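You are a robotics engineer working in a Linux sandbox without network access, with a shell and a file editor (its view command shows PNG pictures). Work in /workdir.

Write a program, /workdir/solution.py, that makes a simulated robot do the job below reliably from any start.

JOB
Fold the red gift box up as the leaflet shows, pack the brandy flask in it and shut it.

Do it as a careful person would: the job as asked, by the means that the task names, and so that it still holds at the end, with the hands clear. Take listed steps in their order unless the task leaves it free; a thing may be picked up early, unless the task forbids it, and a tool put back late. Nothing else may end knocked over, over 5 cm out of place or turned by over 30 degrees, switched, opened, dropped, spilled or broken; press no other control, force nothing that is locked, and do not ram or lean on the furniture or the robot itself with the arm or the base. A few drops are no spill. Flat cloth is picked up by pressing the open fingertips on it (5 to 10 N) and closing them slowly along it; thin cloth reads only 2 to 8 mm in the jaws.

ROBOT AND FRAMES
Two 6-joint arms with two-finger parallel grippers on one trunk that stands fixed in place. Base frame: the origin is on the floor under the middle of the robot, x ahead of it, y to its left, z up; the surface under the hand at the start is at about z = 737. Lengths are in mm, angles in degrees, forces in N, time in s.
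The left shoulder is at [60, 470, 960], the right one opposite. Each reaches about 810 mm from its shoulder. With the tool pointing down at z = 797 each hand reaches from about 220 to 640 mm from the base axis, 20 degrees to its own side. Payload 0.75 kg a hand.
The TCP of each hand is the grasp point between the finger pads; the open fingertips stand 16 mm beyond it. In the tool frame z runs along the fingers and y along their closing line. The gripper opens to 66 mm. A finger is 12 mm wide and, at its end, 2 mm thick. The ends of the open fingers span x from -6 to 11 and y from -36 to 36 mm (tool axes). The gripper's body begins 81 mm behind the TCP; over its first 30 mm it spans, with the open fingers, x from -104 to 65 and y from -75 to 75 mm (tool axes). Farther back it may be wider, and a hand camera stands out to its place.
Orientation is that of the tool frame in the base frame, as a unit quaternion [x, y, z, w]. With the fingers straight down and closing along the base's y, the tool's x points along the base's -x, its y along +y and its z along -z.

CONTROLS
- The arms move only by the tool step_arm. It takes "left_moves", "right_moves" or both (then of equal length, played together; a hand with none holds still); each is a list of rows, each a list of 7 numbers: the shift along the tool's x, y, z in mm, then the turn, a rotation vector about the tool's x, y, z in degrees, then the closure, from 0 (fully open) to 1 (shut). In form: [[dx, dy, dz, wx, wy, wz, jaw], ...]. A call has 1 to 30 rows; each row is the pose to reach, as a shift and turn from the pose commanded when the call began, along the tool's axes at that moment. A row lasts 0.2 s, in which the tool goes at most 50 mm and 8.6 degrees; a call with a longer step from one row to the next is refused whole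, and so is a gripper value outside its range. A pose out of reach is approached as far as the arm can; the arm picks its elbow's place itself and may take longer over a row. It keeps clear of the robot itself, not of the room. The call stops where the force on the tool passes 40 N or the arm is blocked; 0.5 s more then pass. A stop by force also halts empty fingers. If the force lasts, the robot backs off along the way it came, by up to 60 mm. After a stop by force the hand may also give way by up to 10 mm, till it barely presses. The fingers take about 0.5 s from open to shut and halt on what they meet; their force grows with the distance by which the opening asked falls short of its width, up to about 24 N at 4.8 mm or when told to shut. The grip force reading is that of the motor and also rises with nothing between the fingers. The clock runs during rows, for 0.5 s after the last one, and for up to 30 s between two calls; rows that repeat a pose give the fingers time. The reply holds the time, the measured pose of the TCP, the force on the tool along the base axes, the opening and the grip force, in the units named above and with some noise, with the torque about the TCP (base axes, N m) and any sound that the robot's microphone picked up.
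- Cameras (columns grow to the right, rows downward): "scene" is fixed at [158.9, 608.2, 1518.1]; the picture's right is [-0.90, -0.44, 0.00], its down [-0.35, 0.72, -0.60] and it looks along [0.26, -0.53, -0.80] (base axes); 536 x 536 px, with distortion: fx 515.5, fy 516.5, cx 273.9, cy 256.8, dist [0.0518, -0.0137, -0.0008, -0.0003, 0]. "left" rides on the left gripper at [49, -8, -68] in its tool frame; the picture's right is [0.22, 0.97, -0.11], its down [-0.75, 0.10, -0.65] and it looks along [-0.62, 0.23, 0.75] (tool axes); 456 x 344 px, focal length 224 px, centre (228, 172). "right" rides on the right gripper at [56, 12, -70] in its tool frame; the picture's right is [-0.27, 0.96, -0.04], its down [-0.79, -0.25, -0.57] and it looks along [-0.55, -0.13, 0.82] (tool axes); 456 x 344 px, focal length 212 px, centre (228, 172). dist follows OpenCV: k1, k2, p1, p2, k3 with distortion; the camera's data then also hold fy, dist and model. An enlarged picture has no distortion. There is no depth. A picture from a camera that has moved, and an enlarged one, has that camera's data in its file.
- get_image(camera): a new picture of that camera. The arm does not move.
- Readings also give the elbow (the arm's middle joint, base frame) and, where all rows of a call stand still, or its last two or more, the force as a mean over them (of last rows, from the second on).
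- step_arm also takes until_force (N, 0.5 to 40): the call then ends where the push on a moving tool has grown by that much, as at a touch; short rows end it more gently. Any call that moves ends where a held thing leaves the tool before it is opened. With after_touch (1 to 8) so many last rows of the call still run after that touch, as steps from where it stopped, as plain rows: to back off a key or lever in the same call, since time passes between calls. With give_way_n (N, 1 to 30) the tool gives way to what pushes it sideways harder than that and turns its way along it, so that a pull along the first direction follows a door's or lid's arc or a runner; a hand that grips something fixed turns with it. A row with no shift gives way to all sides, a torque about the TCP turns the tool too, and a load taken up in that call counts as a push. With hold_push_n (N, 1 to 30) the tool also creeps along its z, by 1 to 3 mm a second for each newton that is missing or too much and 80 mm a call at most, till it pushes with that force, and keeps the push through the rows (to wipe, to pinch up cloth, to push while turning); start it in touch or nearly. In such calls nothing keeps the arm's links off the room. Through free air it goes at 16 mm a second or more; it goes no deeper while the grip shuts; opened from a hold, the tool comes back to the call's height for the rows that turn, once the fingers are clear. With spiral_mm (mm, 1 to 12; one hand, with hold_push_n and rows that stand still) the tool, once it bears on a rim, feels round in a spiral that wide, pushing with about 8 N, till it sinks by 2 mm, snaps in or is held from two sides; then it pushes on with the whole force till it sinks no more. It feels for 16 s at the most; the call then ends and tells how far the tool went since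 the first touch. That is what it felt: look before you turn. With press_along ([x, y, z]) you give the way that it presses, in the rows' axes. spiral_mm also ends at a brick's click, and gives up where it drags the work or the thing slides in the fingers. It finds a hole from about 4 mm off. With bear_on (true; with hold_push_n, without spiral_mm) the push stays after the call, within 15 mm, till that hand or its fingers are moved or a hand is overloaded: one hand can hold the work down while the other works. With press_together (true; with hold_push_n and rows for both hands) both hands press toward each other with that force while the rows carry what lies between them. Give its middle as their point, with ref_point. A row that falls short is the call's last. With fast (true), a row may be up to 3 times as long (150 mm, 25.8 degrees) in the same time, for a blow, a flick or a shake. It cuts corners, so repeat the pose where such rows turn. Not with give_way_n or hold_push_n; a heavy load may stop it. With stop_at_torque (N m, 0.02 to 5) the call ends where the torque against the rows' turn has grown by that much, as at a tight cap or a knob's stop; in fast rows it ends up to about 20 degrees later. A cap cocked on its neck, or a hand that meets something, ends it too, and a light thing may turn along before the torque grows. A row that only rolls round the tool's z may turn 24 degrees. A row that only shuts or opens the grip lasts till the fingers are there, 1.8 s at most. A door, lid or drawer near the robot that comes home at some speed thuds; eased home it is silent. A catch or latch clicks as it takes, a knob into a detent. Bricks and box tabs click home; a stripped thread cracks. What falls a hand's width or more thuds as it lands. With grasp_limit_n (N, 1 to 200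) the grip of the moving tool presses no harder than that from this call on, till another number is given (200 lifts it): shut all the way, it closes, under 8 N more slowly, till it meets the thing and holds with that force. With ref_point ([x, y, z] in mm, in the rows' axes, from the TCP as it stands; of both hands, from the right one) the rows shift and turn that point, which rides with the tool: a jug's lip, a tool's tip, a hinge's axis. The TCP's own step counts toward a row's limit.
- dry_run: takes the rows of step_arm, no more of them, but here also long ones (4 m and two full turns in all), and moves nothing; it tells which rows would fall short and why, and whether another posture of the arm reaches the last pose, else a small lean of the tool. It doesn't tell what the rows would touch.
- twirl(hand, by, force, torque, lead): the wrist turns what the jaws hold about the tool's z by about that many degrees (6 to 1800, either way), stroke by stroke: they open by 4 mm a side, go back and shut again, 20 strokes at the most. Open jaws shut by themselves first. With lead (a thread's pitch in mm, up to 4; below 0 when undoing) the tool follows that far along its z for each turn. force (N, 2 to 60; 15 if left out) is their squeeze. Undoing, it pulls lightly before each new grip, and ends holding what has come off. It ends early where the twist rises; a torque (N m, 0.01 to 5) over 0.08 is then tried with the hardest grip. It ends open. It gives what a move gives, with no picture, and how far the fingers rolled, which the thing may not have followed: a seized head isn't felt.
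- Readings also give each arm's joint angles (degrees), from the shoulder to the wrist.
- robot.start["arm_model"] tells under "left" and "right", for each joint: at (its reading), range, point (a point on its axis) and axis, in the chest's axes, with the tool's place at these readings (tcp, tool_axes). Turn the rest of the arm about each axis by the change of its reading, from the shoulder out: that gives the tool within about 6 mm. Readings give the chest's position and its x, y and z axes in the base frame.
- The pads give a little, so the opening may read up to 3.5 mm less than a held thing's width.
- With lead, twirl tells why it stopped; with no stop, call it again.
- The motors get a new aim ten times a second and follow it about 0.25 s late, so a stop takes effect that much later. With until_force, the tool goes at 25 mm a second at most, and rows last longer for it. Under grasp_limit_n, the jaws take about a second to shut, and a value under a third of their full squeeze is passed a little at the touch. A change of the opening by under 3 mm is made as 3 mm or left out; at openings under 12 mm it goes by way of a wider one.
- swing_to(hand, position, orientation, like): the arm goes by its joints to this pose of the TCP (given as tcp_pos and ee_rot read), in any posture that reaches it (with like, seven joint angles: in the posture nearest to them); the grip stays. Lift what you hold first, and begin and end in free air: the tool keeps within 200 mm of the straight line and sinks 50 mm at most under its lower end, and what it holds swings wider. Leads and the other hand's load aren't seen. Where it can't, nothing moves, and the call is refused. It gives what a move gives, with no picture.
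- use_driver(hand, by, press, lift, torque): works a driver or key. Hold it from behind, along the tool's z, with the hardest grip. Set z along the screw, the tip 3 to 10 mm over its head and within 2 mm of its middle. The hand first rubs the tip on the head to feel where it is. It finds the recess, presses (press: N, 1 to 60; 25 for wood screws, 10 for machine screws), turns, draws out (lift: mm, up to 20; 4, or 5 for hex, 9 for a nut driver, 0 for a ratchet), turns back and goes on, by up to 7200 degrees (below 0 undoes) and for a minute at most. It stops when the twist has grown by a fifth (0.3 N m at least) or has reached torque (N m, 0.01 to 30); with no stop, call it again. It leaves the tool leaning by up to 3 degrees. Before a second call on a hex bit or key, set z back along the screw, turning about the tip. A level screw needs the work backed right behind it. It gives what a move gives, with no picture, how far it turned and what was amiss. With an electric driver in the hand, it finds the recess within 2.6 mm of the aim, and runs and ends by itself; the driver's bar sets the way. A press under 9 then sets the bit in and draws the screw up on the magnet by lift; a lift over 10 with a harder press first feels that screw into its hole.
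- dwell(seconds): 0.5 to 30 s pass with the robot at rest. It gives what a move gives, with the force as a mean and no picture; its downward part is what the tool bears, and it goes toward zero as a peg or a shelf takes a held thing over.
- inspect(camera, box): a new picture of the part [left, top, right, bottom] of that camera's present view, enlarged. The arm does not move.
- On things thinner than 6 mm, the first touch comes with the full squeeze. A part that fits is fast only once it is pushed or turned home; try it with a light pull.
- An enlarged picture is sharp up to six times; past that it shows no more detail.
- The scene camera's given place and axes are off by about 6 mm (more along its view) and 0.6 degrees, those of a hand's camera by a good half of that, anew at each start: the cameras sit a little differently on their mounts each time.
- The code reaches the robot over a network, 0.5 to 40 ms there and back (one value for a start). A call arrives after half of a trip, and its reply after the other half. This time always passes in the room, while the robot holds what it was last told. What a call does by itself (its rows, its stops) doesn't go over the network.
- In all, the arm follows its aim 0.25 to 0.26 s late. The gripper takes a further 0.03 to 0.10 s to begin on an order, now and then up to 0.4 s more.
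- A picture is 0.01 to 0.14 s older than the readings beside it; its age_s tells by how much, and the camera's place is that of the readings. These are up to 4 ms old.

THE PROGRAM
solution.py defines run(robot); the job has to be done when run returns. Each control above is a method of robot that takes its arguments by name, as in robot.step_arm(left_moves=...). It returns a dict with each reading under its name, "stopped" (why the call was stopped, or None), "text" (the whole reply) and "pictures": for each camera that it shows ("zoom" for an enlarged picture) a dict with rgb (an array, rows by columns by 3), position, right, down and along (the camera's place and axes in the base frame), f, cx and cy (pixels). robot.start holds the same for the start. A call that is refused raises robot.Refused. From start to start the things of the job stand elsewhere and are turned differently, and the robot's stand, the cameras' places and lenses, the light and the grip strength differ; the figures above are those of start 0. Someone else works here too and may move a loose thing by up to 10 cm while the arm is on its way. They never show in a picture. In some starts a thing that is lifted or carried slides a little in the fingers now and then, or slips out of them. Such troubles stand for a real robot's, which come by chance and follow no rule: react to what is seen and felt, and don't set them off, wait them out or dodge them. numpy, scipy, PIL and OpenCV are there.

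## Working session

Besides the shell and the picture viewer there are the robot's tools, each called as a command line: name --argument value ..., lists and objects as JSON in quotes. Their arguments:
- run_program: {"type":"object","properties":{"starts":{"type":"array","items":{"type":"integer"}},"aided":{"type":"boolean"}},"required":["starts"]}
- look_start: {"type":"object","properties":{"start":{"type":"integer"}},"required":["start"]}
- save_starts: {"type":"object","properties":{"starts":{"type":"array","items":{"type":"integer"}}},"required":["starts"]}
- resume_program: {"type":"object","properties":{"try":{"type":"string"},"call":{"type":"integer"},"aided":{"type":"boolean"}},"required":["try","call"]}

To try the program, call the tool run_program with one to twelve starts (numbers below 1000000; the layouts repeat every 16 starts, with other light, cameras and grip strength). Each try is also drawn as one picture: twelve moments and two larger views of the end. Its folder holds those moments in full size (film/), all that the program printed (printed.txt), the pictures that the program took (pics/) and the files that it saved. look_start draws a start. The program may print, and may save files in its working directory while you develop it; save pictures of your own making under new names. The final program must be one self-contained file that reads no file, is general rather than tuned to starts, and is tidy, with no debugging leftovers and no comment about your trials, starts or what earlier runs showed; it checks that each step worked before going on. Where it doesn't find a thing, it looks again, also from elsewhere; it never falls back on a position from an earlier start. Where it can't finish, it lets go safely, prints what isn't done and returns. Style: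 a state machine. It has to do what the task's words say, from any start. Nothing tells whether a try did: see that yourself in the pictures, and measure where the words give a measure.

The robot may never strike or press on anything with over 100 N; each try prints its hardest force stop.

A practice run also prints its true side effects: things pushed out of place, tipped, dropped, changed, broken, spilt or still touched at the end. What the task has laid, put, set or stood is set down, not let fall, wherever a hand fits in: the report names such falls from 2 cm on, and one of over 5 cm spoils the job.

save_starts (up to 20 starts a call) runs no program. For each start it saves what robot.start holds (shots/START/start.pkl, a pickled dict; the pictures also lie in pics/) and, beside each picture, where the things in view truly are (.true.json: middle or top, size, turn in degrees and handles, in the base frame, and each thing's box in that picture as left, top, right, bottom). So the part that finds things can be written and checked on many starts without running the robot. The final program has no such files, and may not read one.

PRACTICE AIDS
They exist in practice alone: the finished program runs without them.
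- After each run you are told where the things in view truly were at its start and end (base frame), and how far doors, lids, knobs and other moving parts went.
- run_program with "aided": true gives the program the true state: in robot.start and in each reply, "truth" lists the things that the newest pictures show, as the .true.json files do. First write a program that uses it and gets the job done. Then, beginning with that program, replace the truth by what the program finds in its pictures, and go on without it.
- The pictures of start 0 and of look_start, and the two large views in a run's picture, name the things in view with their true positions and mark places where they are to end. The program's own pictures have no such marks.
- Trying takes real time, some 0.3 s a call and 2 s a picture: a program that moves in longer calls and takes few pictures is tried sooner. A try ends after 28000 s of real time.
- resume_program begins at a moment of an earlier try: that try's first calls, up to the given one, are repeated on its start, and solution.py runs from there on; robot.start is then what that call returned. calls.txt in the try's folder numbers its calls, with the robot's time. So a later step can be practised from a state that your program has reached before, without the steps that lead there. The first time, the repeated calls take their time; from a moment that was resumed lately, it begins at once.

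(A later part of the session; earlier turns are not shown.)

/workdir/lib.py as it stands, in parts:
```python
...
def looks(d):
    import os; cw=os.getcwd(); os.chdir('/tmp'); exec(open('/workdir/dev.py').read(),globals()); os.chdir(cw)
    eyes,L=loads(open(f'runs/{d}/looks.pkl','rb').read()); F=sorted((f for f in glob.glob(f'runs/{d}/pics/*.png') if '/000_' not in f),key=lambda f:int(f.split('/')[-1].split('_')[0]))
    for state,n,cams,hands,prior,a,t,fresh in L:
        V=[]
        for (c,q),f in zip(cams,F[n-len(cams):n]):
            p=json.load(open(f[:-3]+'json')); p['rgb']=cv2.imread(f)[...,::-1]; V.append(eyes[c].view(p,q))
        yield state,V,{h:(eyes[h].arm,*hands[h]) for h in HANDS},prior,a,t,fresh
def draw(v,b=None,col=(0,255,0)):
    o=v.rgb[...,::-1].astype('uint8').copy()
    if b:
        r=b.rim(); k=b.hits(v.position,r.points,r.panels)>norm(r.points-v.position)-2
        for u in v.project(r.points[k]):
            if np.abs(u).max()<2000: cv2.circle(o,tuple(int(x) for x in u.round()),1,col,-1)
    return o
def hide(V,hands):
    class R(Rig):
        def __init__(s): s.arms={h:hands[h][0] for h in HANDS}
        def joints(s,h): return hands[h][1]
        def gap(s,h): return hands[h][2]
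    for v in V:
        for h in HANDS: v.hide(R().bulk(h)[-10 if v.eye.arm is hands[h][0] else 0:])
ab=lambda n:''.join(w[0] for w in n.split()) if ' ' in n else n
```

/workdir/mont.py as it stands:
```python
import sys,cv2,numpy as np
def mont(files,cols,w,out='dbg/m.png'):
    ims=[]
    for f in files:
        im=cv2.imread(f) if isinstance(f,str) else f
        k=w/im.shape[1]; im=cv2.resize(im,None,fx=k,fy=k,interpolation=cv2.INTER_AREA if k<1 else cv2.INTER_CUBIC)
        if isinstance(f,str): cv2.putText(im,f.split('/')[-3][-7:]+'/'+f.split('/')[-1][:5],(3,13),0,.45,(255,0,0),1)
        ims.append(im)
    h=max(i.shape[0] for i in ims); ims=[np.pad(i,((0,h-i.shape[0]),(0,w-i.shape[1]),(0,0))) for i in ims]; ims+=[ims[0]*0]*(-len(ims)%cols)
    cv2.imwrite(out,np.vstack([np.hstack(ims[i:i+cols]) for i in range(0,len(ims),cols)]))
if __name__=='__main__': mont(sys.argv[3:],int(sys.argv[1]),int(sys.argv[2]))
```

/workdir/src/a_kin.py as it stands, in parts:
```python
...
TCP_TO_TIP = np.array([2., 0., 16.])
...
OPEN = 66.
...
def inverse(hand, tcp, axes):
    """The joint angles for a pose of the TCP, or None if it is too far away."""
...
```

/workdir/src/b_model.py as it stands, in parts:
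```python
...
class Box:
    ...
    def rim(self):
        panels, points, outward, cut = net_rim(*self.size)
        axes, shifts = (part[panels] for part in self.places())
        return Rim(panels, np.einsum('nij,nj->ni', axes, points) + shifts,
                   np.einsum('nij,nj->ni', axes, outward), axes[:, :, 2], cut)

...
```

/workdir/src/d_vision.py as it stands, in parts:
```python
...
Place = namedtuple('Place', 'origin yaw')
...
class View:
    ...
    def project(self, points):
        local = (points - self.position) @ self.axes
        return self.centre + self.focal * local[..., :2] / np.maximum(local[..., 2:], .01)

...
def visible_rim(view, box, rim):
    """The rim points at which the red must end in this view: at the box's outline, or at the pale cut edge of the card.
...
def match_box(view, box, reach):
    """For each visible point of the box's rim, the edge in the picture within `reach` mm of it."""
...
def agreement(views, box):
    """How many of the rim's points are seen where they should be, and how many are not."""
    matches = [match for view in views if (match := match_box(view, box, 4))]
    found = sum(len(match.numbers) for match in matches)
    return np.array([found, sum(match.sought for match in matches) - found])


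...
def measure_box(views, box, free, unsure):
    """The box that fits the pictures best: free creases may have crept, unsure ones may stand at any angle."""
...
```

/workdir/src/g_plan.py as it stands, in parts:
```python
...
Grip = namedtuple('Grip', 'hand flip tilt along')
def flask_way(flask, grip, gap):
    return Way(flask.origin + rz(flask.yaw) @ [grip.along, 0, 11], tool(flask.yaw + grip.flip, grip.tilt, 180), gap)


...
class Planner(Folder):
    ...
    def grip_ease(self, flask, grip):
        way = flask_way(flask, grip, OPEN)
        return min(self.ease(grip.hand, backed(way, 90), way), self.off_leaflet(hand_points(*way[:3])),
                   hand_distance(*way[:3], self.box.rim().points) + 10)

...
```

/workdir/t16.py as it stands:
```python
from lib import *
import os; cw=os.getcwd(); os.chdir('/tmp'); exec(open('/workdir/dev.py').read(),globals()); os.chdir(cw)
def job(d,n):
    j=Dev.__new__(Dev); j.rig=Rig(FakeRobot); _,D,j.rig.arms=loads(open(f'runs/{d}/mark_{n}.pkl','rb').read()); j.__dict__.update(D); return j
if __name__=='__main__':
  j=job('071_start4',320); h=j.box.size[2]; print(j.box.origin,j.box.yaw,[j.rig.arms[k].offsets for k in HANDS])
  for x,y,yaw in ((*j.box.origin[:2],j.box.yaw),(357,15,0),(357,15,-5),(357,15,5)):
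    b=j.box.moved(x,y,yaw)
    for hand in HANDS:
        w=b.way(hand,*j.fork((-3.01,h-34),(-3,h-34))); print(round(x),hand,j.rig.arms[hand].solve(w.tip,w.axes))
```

```bash
cd /workdir && cat > st.sh <<'E'
# bash st.sh RUN_startN FROM TO : rows of full.txt
awk -v a=$2 -v b=$3 '/^[0-9]/{n=$1} n>=a&&n<=b' runs/$1/full.txt | grep -v "^#\|look" | sed 's/stopped in //; s/; the commanded.*//; s/the force on the tool passed its limit//' | cut -c1-${4:-125}
E
bash st.sh 072_start1 236 243;  bash st.sh 072_start1 276 280; echo; bash st.sh 072_start2 252 257; bash st.sh 072_start2 288 300
```

```text
236 raise_side+17 ro=57 [-2 2 -1] t0 l -51,42,20 g2 F5 r -15,92,58 g66 F10
237 raise_side+19 ri=20 ro=70 rt=79 [-2 3 -1] t0 l -50,42,20 g2 F5 r -16,38,74 g40 F10
238 raise_side+19 ro=-0 rt=127 [-1 3 -1] t0 l -50,42,20 g2 F5 r -17,77,49 g39 F10
239 raise_side+22 [-1 3 -1] t0 l -50,42,20 g2 F6 r -17,77,49 g39 F9
240 raise_side+23 ri=8 ro=22 rt=74 [-1 3 -1] t0 l -50,42,20 g2 F5 r -17,166,38 g66 F8
  TEXT 241 ['stops so far: 1, the hardest at 40 N', 'row 8 (right hand):  at 40 N (the readings are from after the stop)
241 raise_side+23 ro=30 rt=84 [-1 3 -1] t0 l -50,42,20 g2 F3 r -6,130,31 g65 F6
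  TROUBLE 241 ['<lambda>', 'fold_side', 'raise_side', 'go'] a move ended early: row 8 (right hand):  at 40 N (the reading
  TEXT 243 ['stops so far: 1, the hardest at 40 N']
243 withdraw+4 [-1 3 -1] t0 l -50,42,20 g2 F4 r -7,131,31 g66 F3
  TEXT 244 ['stops so far: 1, the hardest at 40 N']
276 raise_side+19 ro=23 rt=71 [ 0 -1 0] t0 l -49,40,19 g2 F9 r -18,39,70 g40 F11
  TEXT 277 ['stops so far: 1, the hardest at 40 N']
277 raise_side+19 front=93 rfe=85 ro=5 rt=57 [ 0 -1 0] t0 l -48,40,19 g2 F7 r -10,78,57 g38 F21
  TEXT 278 ['stops so far: 1, the hardest at 40 N']
278 raise_side+22 [ 0 -1 0] t0 l -48,40,19 g2 F7 r -9,78,57 g38 F18
  TEXT 279 ['stops so far: 1, the hardest at 40 N']
279 raise_side+23 rfe=79 ri=6 ro=14 rt=60 [ 0 -1 0] t0 l -49,40,19 g2 F7 r -18,167,36 g66 F7
  TEXT 280 ['stops so far: 2, the hardest at 40 N', 'row 8 (right hand):  at 40 N (the readings are from after the stop)
280 raise_side+23 front=90 ri=8 rt=74 [ 2 -0 1] t0 l -48,40,19 g2 F5 r -9,130,31 g66 F5
  TROUBLE 280 ['<lambda>', 'fold_side', 'raise_side', 'go'] a move ended early: row 8 (right hand):  at 40 N (the reading
  TEXT 282 ['stops so far: 2, the hardest at 40 N']

253 hold+14 [-3 1 -2] t0 l -55,36,33 g2 F5
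254 ready+1 [-4 1 -2] t0 l -56,36,33 g2 F5 r -15,199,116 g66 F7
255 raise_side+16 [-4 1 -2] t0 l -56,36,33 g2 F6 r -17,193,37 g66 F6
  TEXT 256 ['stops so far: 1, the hardest at 40 N', 'row 10 (right hand):  at 40 N (the readings are from after the stop)
256 raise_side+17 [-4 -0 -1] t0 l -57,35,33 g2 F4 r -7,171,30 g65 F3
  TROUBLE 256 ['<lambda>', 'fold_side', 'raise_side', 'go'] a move ended early: row 10 (right hand):  at 40 N (the readin
  TEXT 258 ['stops so far: 1, the hardest at 40 N']
288 ready+1 [-3 -1 -1] t0 l -54,35,32 g2 F13 r -16,200,117 g66 F7
  TEXT 289 ['stops so far: 1, the hardest at 40 N']
289 raise_side+16 [-3 -1 -1] t0 l -54,35,32 g2 F13 r -17,193,37 g66 F7
  TEXT 290 ['stops so far: 1, the hardest at 40 N']
290 raise_side+17 front=91 ro=64 [-3 -1 -1] t0 l -54,35,32 g2 F13 r -15,87,57 g66 F10
  TEXT 291 ['stops so far: 1, the hardest at 40 N']
291 raise_side+19 rbe=92 ri=19 ro=88 rt=62 [-3 -1 -1] t0 l -54,35,32 g2 F12 r -17,8,85 g39 F10
  TEXT 292 ['stops so far: 1, the hardest at 40 N']
292 raise_side+19 rbe=89 ro=-0 rt=122 [-3 -1 -1] t0 l -54,35,32 g2 F11 r -16,75,56 g39 F10
  TEXT 293 ['stops so far: 1, the hardest at 40 N']
293 raise_side+22 [-3 -1 -1] t0 l -54,35,32 g2 F10 r -16,74,56 g39 F9
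  TEXT 294 ['stops so far: 1, the hardest at 40 N']
294 raise_side+23 ri=8 ro=18 rt=71 [-3 -1 -1] t0 l -54,35,32 g2 F12 r -17,170,82 g66 F7
  TEXT 295 ['stops so far: 1, the hardest at 40 N']
295 raise_side+23 rbe=110 ro=58 rt=99 [-3 -1 -1] t0 l -54,35,32 g2 F12 r -15,105,32 g66 F10
  TEXT 296 ['stops so far: 1, the hardest at 40 N']
296 raise_side+24 rbe=89 ro=48 rt=69 [-1 1 -1] t1 l -52,36,33 g2 F15 r -15,89,52 g66 F18
  TEXT 297 ['stops so far: 1, the hardest at 40 N']
297 raise_side+25 ro=69 [2 2 0] t2 l -51,37,33 g2 F10 r -17,72,53 g66 F9
  TEXT 298 ['stops so far: 1, the hardest at 40 N']
298 roll_side+3 ri=19 ro=54 rt=87 [3 4 1] t3 l -50,38,33 g2 F15 r -16,81,44 g56 F11
  TEXT 299 ['stops so far: 1, the hardest at 40 N']
299 roll_side+4 back=78 rbe=128 ri=116 ro=81 rt=-6 [3 3 0] t0 l -51,37,32 g2 F10 r -8,71,34 g47 F13
  TEXT 300 ['stops so far: 1, the hardest at 40 N']
300 latch_side+7 [3 3 0] t0 l -51,37,32 g2 F10 r -8,71,34 g47 F14
  TEXT 301 ['stops so far: 1, the hardest at 40 N']
```

```bash
cd /workdir && cat > sh.py <<'E'
"""python sh.py RUN_startN:i,j,k ... -> tiles of sheet.png in dbg/m.png"""
import cv2,sys,numpy as np
T=[]
for a in sys.argv[1:]:
    d,k=a.split(':'); im=cv2.imread(f'runs/{d}/sheet.png'); S=[im[y:y+320,x:x+320] for y in range(0,len(im),320) for x in range(0,1600,320)]; S=[s for s in S if s.any()]
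    T+=[S[int(i)] for i in k.split(',')]
n=min(len(T),4); T+=[T[0]*0]*(-len(T)%n); cv2.imwrite('dbg/m.png',np.vstack([np.hstack(T[i:i+n]) for i in range(0,len(T),n)]))
E
python sh.py 072_start1:7,8 072_start2:10,11,12 072_start3:4,7,9
```

```text
(no output)
```

View /workdir/dbg/m.png

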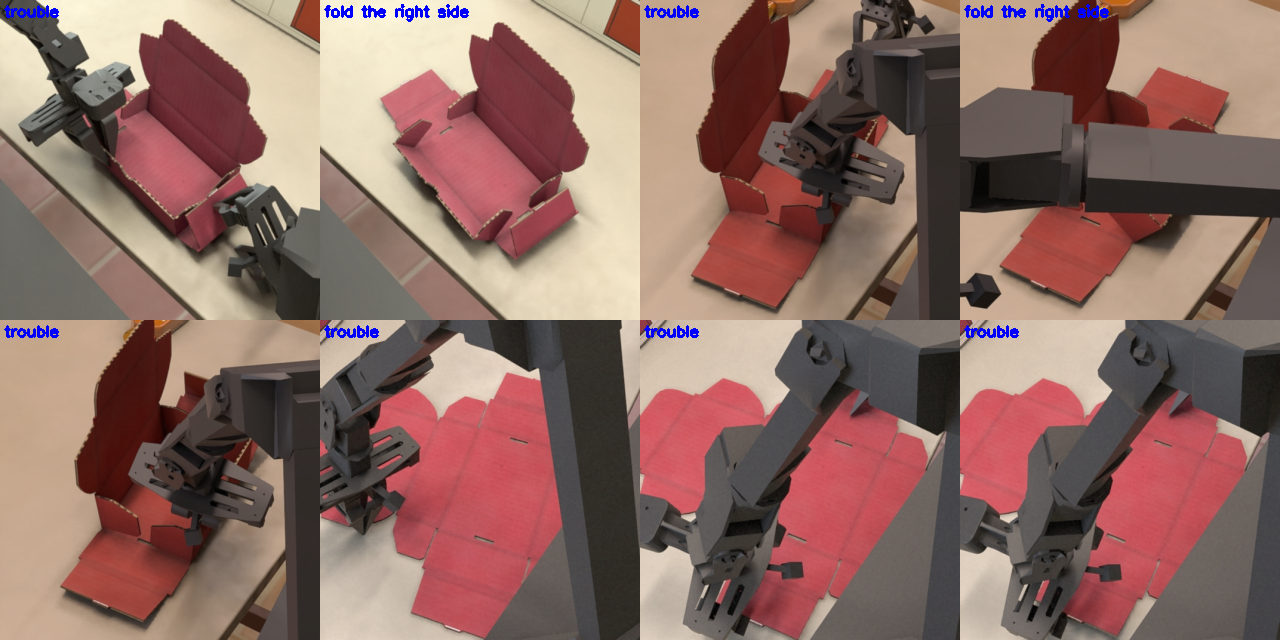

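```bash
cd /workdir && sed -i 's/grep -v "^#\\|look"/grep -v "^#\\|look\\|N.\\]$"/' st.sh && bash st.sh 072_start3 104 108;  bash st.sh 072_start3 138 142; bash st.sh 072_start3 164 171; grep -h "scoop+\|pinch_flap+" runs/072_start{0,4}/full.txt | sed 's/ \[.*t[0-9]*//' | cut -c1-100 | head -36; grep -h look0 -A1 runs/072_start3/full.txt | head -3
```

```text
105 nudge_blank+2 [ 0 0 -0] t0 l 134,126,92 g0 F4
106 nudge_blank+3 [ 0 0 -0] t0 l 134,127,15 g0 F4
  TEXT 107 ['stops so far: 1, the hardest at 40 N', 'row 9 (left hand):  at 40 N (the readings are from after the stop)
107 nudge_blank+4 [-0 -1 -0] t0 l 140,119,2 g0 F7
  TROUBLE 107 ['fetch_blank', 'nudge_blank', 'go', 'move'] a move ended early: row 9 (left hand):  at 40 N (the readings
139 ready+1 [-1 -1 0] t0 l 24,190,127 g66 F6 r 23,130,5 g34 F16
140 scoop+11 [-1 -1 0] t0 l 24,179,21 g66 F6 r 23,130,5 g34 F17
  TEXT 141 ['stops so far: 2, the hardest at 50 N', 'row 12 (left hand):  at 50 N (the readings are from after the stop)
141 scoop+12 [-1 -0 0] t0 l 23,170,12 g65 F4 r 23,129,5 g34 F2
  TROUBLE 141 ['fetch_blank', 'take_flap', 'pinch_flap', 'scoop'] a move ended early: row 12 (left hand):  at 50 N (the readi
164 ready+1 [-1 -1 0] t0 l 25,190,125 g66 F5 r 24,130,5 g33 F15
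165 scoop+11 [-1 -1 0] t0 l 24,177,20 g66 F6 r 24,130,5 g33 F14
166 scoop+12 [-1 -1 0] t0 l 25,179,28 g65 F27 r 24,130,5 g33 F14
167 scoop+16 li=22 lt=13 [ 0 -1 -1] t0 l 26,167,61 g66 F12 r 24,130,5 g33 F15
168 scoop+17 li=7 lt=0 [-1 -1 0] t0 l 23,177,64 g66 F7 r 24,130,5 g33 F14
169 scoop+11 [-1 -1 0] t0 l 24,178,20 g66 F7 r 24,130,5 g33 F14
  TEXT 170 ['stops so far: 3, the hardest at 52 N', 'row 10 (left hand):  at 52 N (the readings are from after the stop)
170 scoop+12 [-1 -1 0] t0 l 26,175,12 g66 F6 r 24,130,5 g34 F2
  TROUBLE 170 ['fetch_blank', 'take_flap', 'pinch_flap', 'scoop'] a move ended early: row 10 (left hand):  at 52 N (the readi
94 scoop+11 l 26,182,20 g66 F6 r 24,131,6 g34 F18
95 scoop+12 l 25,180,27 g66 F15 r 24,131,6 g34 F17
96 scoop+16 l 17,155,58 g66 F9 r 24,131,6 g34 F17
97 scoop+17 l 26,181,61 g66 F7 r 24,131,6 g34 F17
98 scoop+11 l 25,180,22 g66 F4 r 24,131,6 g34 F16
99 scoop+12 lo=3 l 22,174,28 g66 F13 r 24,131,6 g34 F17
100 pinch_flap+9 li=3 lo=7 lt=3 rbe=4 rfe=4 ro=5 l 25,143,43 g66 F10 r 24,131,6 g34 F17
101 pinch_flap+10 li=15 lt=13 rbe=1 rfe=1 ro=2 l 24,157,22 g3 F10 r 23,130,6 g33 F15
121 scoop+11 l 24,0,7 g60 F20 r 25,183,21 g66 F8
122 scoop+12 l 24,-0,7 g60 F20 r 17,172,27 g66 F7
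123 pinch_flap+9 ri=7 ro=14 rt=8 l 24,-0,7 g60 F21 r 24,145,42 g66 F8
124 pinch_flap+10 ri=14 rt=12 l 24,-1,7 g60 F19 r 26,161,23 g2 F6
129 scoop+11 l 25,181,22 g66 F9 r 26,162,22 g2 F5
130 scoop+12 l 18,173,28 g66 F11 r 27,165,21 g2 F4
131 pinch_flap+9 lo=7 l 25,143,42 g66 F7 r 27,165,21 g2 F4
132 pinch_flap+10 li=16 lt=11 l 23,157,24 g3 F7 r 25,162,22 g2 F5
110 scoop+11 l 24,176,20 g66 F8 r 26,70,7 g46 F20
111 scoop+12 l 24,176,28 g66 F18 r 26,69,7 g46 F21
112 scoop+16 li=21 lt=14 l 24,166,57 g66 F13 r 26,69,7 g47 F20
113 scoop+17 li=7 lt=0 l 23,177,60 g66 F8 r 26,69,7 g46 F19
114 scoop+11 l 24,176,21 g66 F9 r 26,69,7 g46 F20
115 scoop+12 l 22,170,28 g66 F12 r 26,69,7 g46 F19
116 scoop+16 li=14 lo=16 lt=8 l 16,152,59 g66 F10 r 25,69,7 g46 F18
117 scoop+17 li=7 lo=1 lt=0 l 26,171,66 g66 F10 r 26,69,7 g46 F19
118 scoop+11 l 25,177,20 g66 F9 r 26,69,7 g46 F18
119 scoop+12 l 23,172,27 g66 F11 r 26,68,7 g46 F19
120 scoop+16 li=14 lo=20 lt=8 l 16,149,63 g66 F10 r 25,68,7 g46 F18
121 scoop+17 l 25,167,71 g66 F10 r 25,68,7 g46 F20
122 scoop+11 li=7 lo=4 lt=0 l 23,176,20 g66 F9 r 25,68,7 g46 F18
123 scoop+12 l 22,170,28 g66 F14 r 25,68,7 g46 F19
124 pinch_flap+9 li=11 lo=15 lt=4 l 26,142,42 g66 F12 r 25,68,7 g46 F18
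125 pinch_flap+10 li=18 lt=9 l 23,157,21 g2 F9 r 25,68,7 g46 F17
145 scoop+11 l 25,1,8 g60 F23 r 25,176,21 g66 F8
146 scoop+12 ro=3 l 25,1,8 g60 F25 r 20,170,27 g66 F8
147 scoop+16 ri=6 ro=15 rt=8 l 25,1,8 g60 F23 r 10,156,54 g66 F10
148 scoop+17 ri=0 ro=0 rt=0 l 25,1,8 g60 F22 r 25,177,59 g66 F10
   look0 err [178  16] [ 1.  0. -0.] lw:-5/0 back:5/-0 tuck:-11/0 rbe:7/0 ro:8/0
  TEXT 120 ['stops so far: 1, the hardest at 40 N']
```

```bash
cd /workdir && grep -h "nudge_blank+[34]" runs/07[12]_start{2,6,9}/full.txt 2>/dev/null| cut -c1-100; echo; bash st.sh 072_start2 166 168;  bash st.sh 072_start2 186 191; bash st.sh 072_start6 175 177; grep -h "pinch+1 front" runs/072*/full.txt | sed 's/.*front=\([0-9]*\).* g\([0-9]*\) F.*/\1:\2/' | tr '\n' ' '; echo; bash st.sh 072_start4 84 100; bash st.sh 072_start4 403 416; grep -i "moved\|someone" runs/072_start4/*.txt | head -3; ls runs/072_start4
```

```text
83 nudge_blank+3 [0 0 0] t0 l 191,138,15 g0 F3
84 nudge_blank+4 [-14 -58 -21] t0 l 165,7,1 g0 F12
83 nudge_blank+3 [ 0 0 -0] t0 l 191,139,15 g0 F3
84 nudge_blank+4 [-15 -58 -22] t0 l 163,7,0 g0 F12
91 nudge_blank+3 [0 0 0] t0 l 168,137,13 g0 F5
92 nudge_blank+4 [-24 -70 -18] t0 l 148,3,5 g0 F14
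93 nudge_blank+4 [-28 -81 -20] t0 l 141,-15,6 g0 F14
93 nudge_blank+3 [0 0 0] t0 l -20,212,15 g0 F4
94 nudge_blank+4 [ -58 -114 9] t0 l -8,72,1 g0 F5
95 nudge_blank+4 [ -66 -133 11] t0 l -6,51,1 g0 F8

166 ready+1 [-2 -2 -0] t0 r -77,165,154 g66 F7
167 take_front_wall+6 [-2 -2 -0] t0 r -77,34,27 g66 F7
168 pinch+1 front=54 [11 0 -1] t0 r -70,29,35 g9 F11
  TROUBLE 168 ['<lambda>', 'fold_ears', 'hold', 'take_front_wall'] the card is not flat between the fingers of the right hand
186 ready+1 [-2 -2 -1] t0 r -77,166,155 g66 F9
187 take_front_wall+6 [-2 -2 -1] t0 r -77,36,27 g66 F9
188 pinch+1 front=56 [11 -0 -2] t0 r -69,29,36 g8 F10
189 take_front_wall+9 front=86 [ 5 -2 -1] t0 r -52,32,46 g3 F10
190 take_front_wall+11 [ 8 -3 -1] t0 r -48,33,45 g3 F9
191 hold+14 [ 1 -4 -1] t0 r -53,35,45 g3 F10
175 ready+1 [-1 1 -0] t0 r -68,171,146 g66 F7
176 take_front_wall+6 [-1 1 -0] t0 r -68,41,20 g66 F8
177 pinch+1 front=46 [11 3 -0] t0 r -63,35,26 g12 F6
  TROUBLE 177 ['<lambda>', 'fold_ears', 'hold', 'take_front_wall'] the card is not flat between the fingers of the right hand
66:7 81:2 80:3 70:7 75:5 82:2 54:9 56:8 69:7 69:7 69:6 74:6 46:12 67:7 81:2 
84 pick_flask+3 [ 0 0 -0] t0 r 155,337,142 g66 F6
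85 pick_flask+6 [ 0 0 -0] t0 r 156,338,44 g66 F4
86 pick_flask+7 [ 0 0 -0] t0 r 156,338,44 g66 F4
87 pick_flask+7 [ 0 0 -0] t0 r 155,340,42 g66 F5
88 pick_flask+7 [ 0 0 -0] t0 r 155,339,42 g66 F2
91 pick_flask+13 [ 0 0 -0] t0 r 157,339,12 g66 F3
92 pick_flask+14 [ 0 0 -0] t0 r 157,339,12 g53 F4
93 carry_flask+1 [ 0 0 -0] t0 r 155,340,27 g53 F9
94 carry_flask+1 [ 0 0 -0] t0 r 194,484,28 g53 F11
95 carry_flask+1 [ 0 0 -0] t0 r 194,484,28 g53 F10
96 set_flask_down+4 [ 0 0 -0] t0 r 193,485,12 g53 F10
97 set_flask_down+6 [ 0 0 -0] t0 r 192,485,12 g66 F1
98 move_flask_aside+7 [ 0 0 -0] t0 r 193,485,130 g66 F6
403 withdraw+4 [ 1 -1 1] t0 l -55,41,20 g2 F8
404 leave_front_wall+2 [ 1 -1 1] t0 l -56,42,19 g20 F8
405 withdraw+4 [ 1 -1 1] t0 l -81,151,140 g20 F10
408 pick_flask+3 [ 1 -1 1] t0 r 76,412,138 g66 F9
409 pick_flask+6 [ 1 -1 1] t0 r 65,424,44 g66 F4
410 pick_flask+7 [ 1 -1 1] t0 r 65,424,44 g66 F4
411 pick_flask+7 [ 1 -1 1] t0 r 64,425,43 g66 F5
414 pick_flask+13 [ 1 -1 1] t0 r 60,427,12 g66 F4
415 pick_flask+14 [ 1 -1 1] t0 r 60,428,11 g53 F6
416 carry_flask+1 [ 1 -1 1] t0 r 57,428,27 g53 F9
  TROUBLE 416 ['pack_flask', 'carry_flask', 'go', 'move'] the right hand cannot reach [ 392. -373.  772.]
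calls.txt
film
film.png
full.txt
log.txt
looks.pkl
mark_0.pkl
mark_100.pkl
mark_101.pkl
mark_136.pkl
mark_180.pkl
mark_214.pkl
mark_252.pkl
mark_287.pkl
mark_337.pkl
mark_356.pkl
mark_370.pkl
mark_402.pkl
mark_430.pkl
mark_480.pkl
mark_530.pkl
mark_83.pkl
pics
printed.txt
sheet.png
solution.py
```

```bash
cd /workdir && cat > t18.py <<'E'
from t16 import *
j=job('072_start4',402); print(j.flask); A=j.rig.arms['right']
for f in (j.flask,Place(np.array([415,-410,742.]),41)):
 for flip in (0,180):
  g=Grip('right',flip,20,-15); w=flask_way(f,g,OPEN); print(flip,round(j.grip_ease(f,g)),inverse('right',w.tip-w.axes@TCP_TO_TIP,w.axes))
E
python t18.py; bash st.sh 072_start6 425 446; grep -h "look2[67]" runs/072_start6/full.txt;  bash st.sh 072_start6 447 482 | grep "+14\|+3"
```

```text
Place(origin=array([ 420., -400.,  742.]), yaw=np.float64(41.003540851749506))
0 9 [  3.  19. 133.  47.  17. -83.]
180 16 [ 15.  33. 104. -10.  61. 160.]
0 9 [  1.  19. 134.  49.  17. -87.]
180 17 [ 14.  32. 106. -10.  60. 159.]
427 pick_flask+13 [-0 -1 0] t0 r 193,344,12 g66 F10
428 pick_flask+14 [-0 -1 0] t0 r 195,343,12 g54 F8
429 carry_flask+1 [-0 -1 0] t0 r 191,344,25 g54 F13
  TEXT 430 ['row 11 (right hand): the held thing left the tool
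430 carry_flask+1 [-0 -1 0] t0 r 81,297,31 g0 F3
  TROUBLE 430 ['pack_flask', 'carry_flask', 'go', 'move'] a move ended early: row 11 (right hand): the held thing left the to
432 set_flask_down+6 [-0 -1 0] t0 r 81,298,30 g66 F1
435 withdraw+4 [-0 -1 0] t0 r 82,297,33 g66 F7
436 let_go+13 [-0 -1 0] t0 r 82,329,190 g66 F5
   look26 err [412   9] [ 2.  1. -0.] lw:63/57
   look27 err [366   8] [ 1. -2.  0.]
472 pick_flask+3 [-2 -1 0] t0 r 107,336,137 g66 F9
478 pick_flask+14 [-2 -1 0] t0 r 115,313,12 g54 F4
```

```bash
cd /workdir && cat > t19.py <<'E'
"""python t19.py RUN_startN:LOOK:CAM ...: picture | matches of the true box | matches of the fit"""
from lib import *
ims=[]
def show(v,b):
    o=draw(v); m=match_box(v,b,4); r=b.rim(); n,l,*_=visible_rim(v,b,r)
    for k,u in zip(n,v.project(r.points[n]+l)): cv2.circle(o,tuple(int(x) for x in u.round()),1,(0,255,0) if k in m.numbers else (255,0,0),-1)
    return o
for a in sys.argv[1:]:
    d,i,c=a.split(':'); state,V,hands,prior,(ex,loose),t,fresh=list(looks(d))[int(i)]; hide(V,hands); v=V[int(c)]
    b=measure_box(V,prior,loose,ex); print(agreement(V,t),agreement(V,b),{ab(k):(round(b.angles[k]),round(t.angles[k])) for k in loose})
    ims+=[show(v,t)[:440],show(v,b)[:440]]
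mont(ims,4,440)
E
python t19.py 072_start0:32:0 072_start0:32:1 072_start6:29:0 072_start6:29:2
```

```text
[340   4] [372  12] {'lid': (82, 91), 'tuck': (121, 88), 'lw': (86, 89), 'lo': (88, 90), 'rw': (86, 89), 'ro': (91, 89)}
[340   4] [372  12] {'lid': (82, 91), 'tuck': (121, 88), 'lw': (86, 89), 'lo': (88, 90), 'rw': (86, 89), 'ro': (91, 89)}
[427  21] [372  19] {'lid': (-33, -32), 'tuck': (60, 72), 'lw': (60, 57), 'lo': (92, 89), 'rw': (57, 58), 'ro': (89, 89)}
[427  21] [372  19] {'lid': (-33, -32), 'tuck': (60, 72), 'lw': (60, 57), 'lo': (92, 89), 'rw': (57, 58), 'ro': (89, 89)}
```

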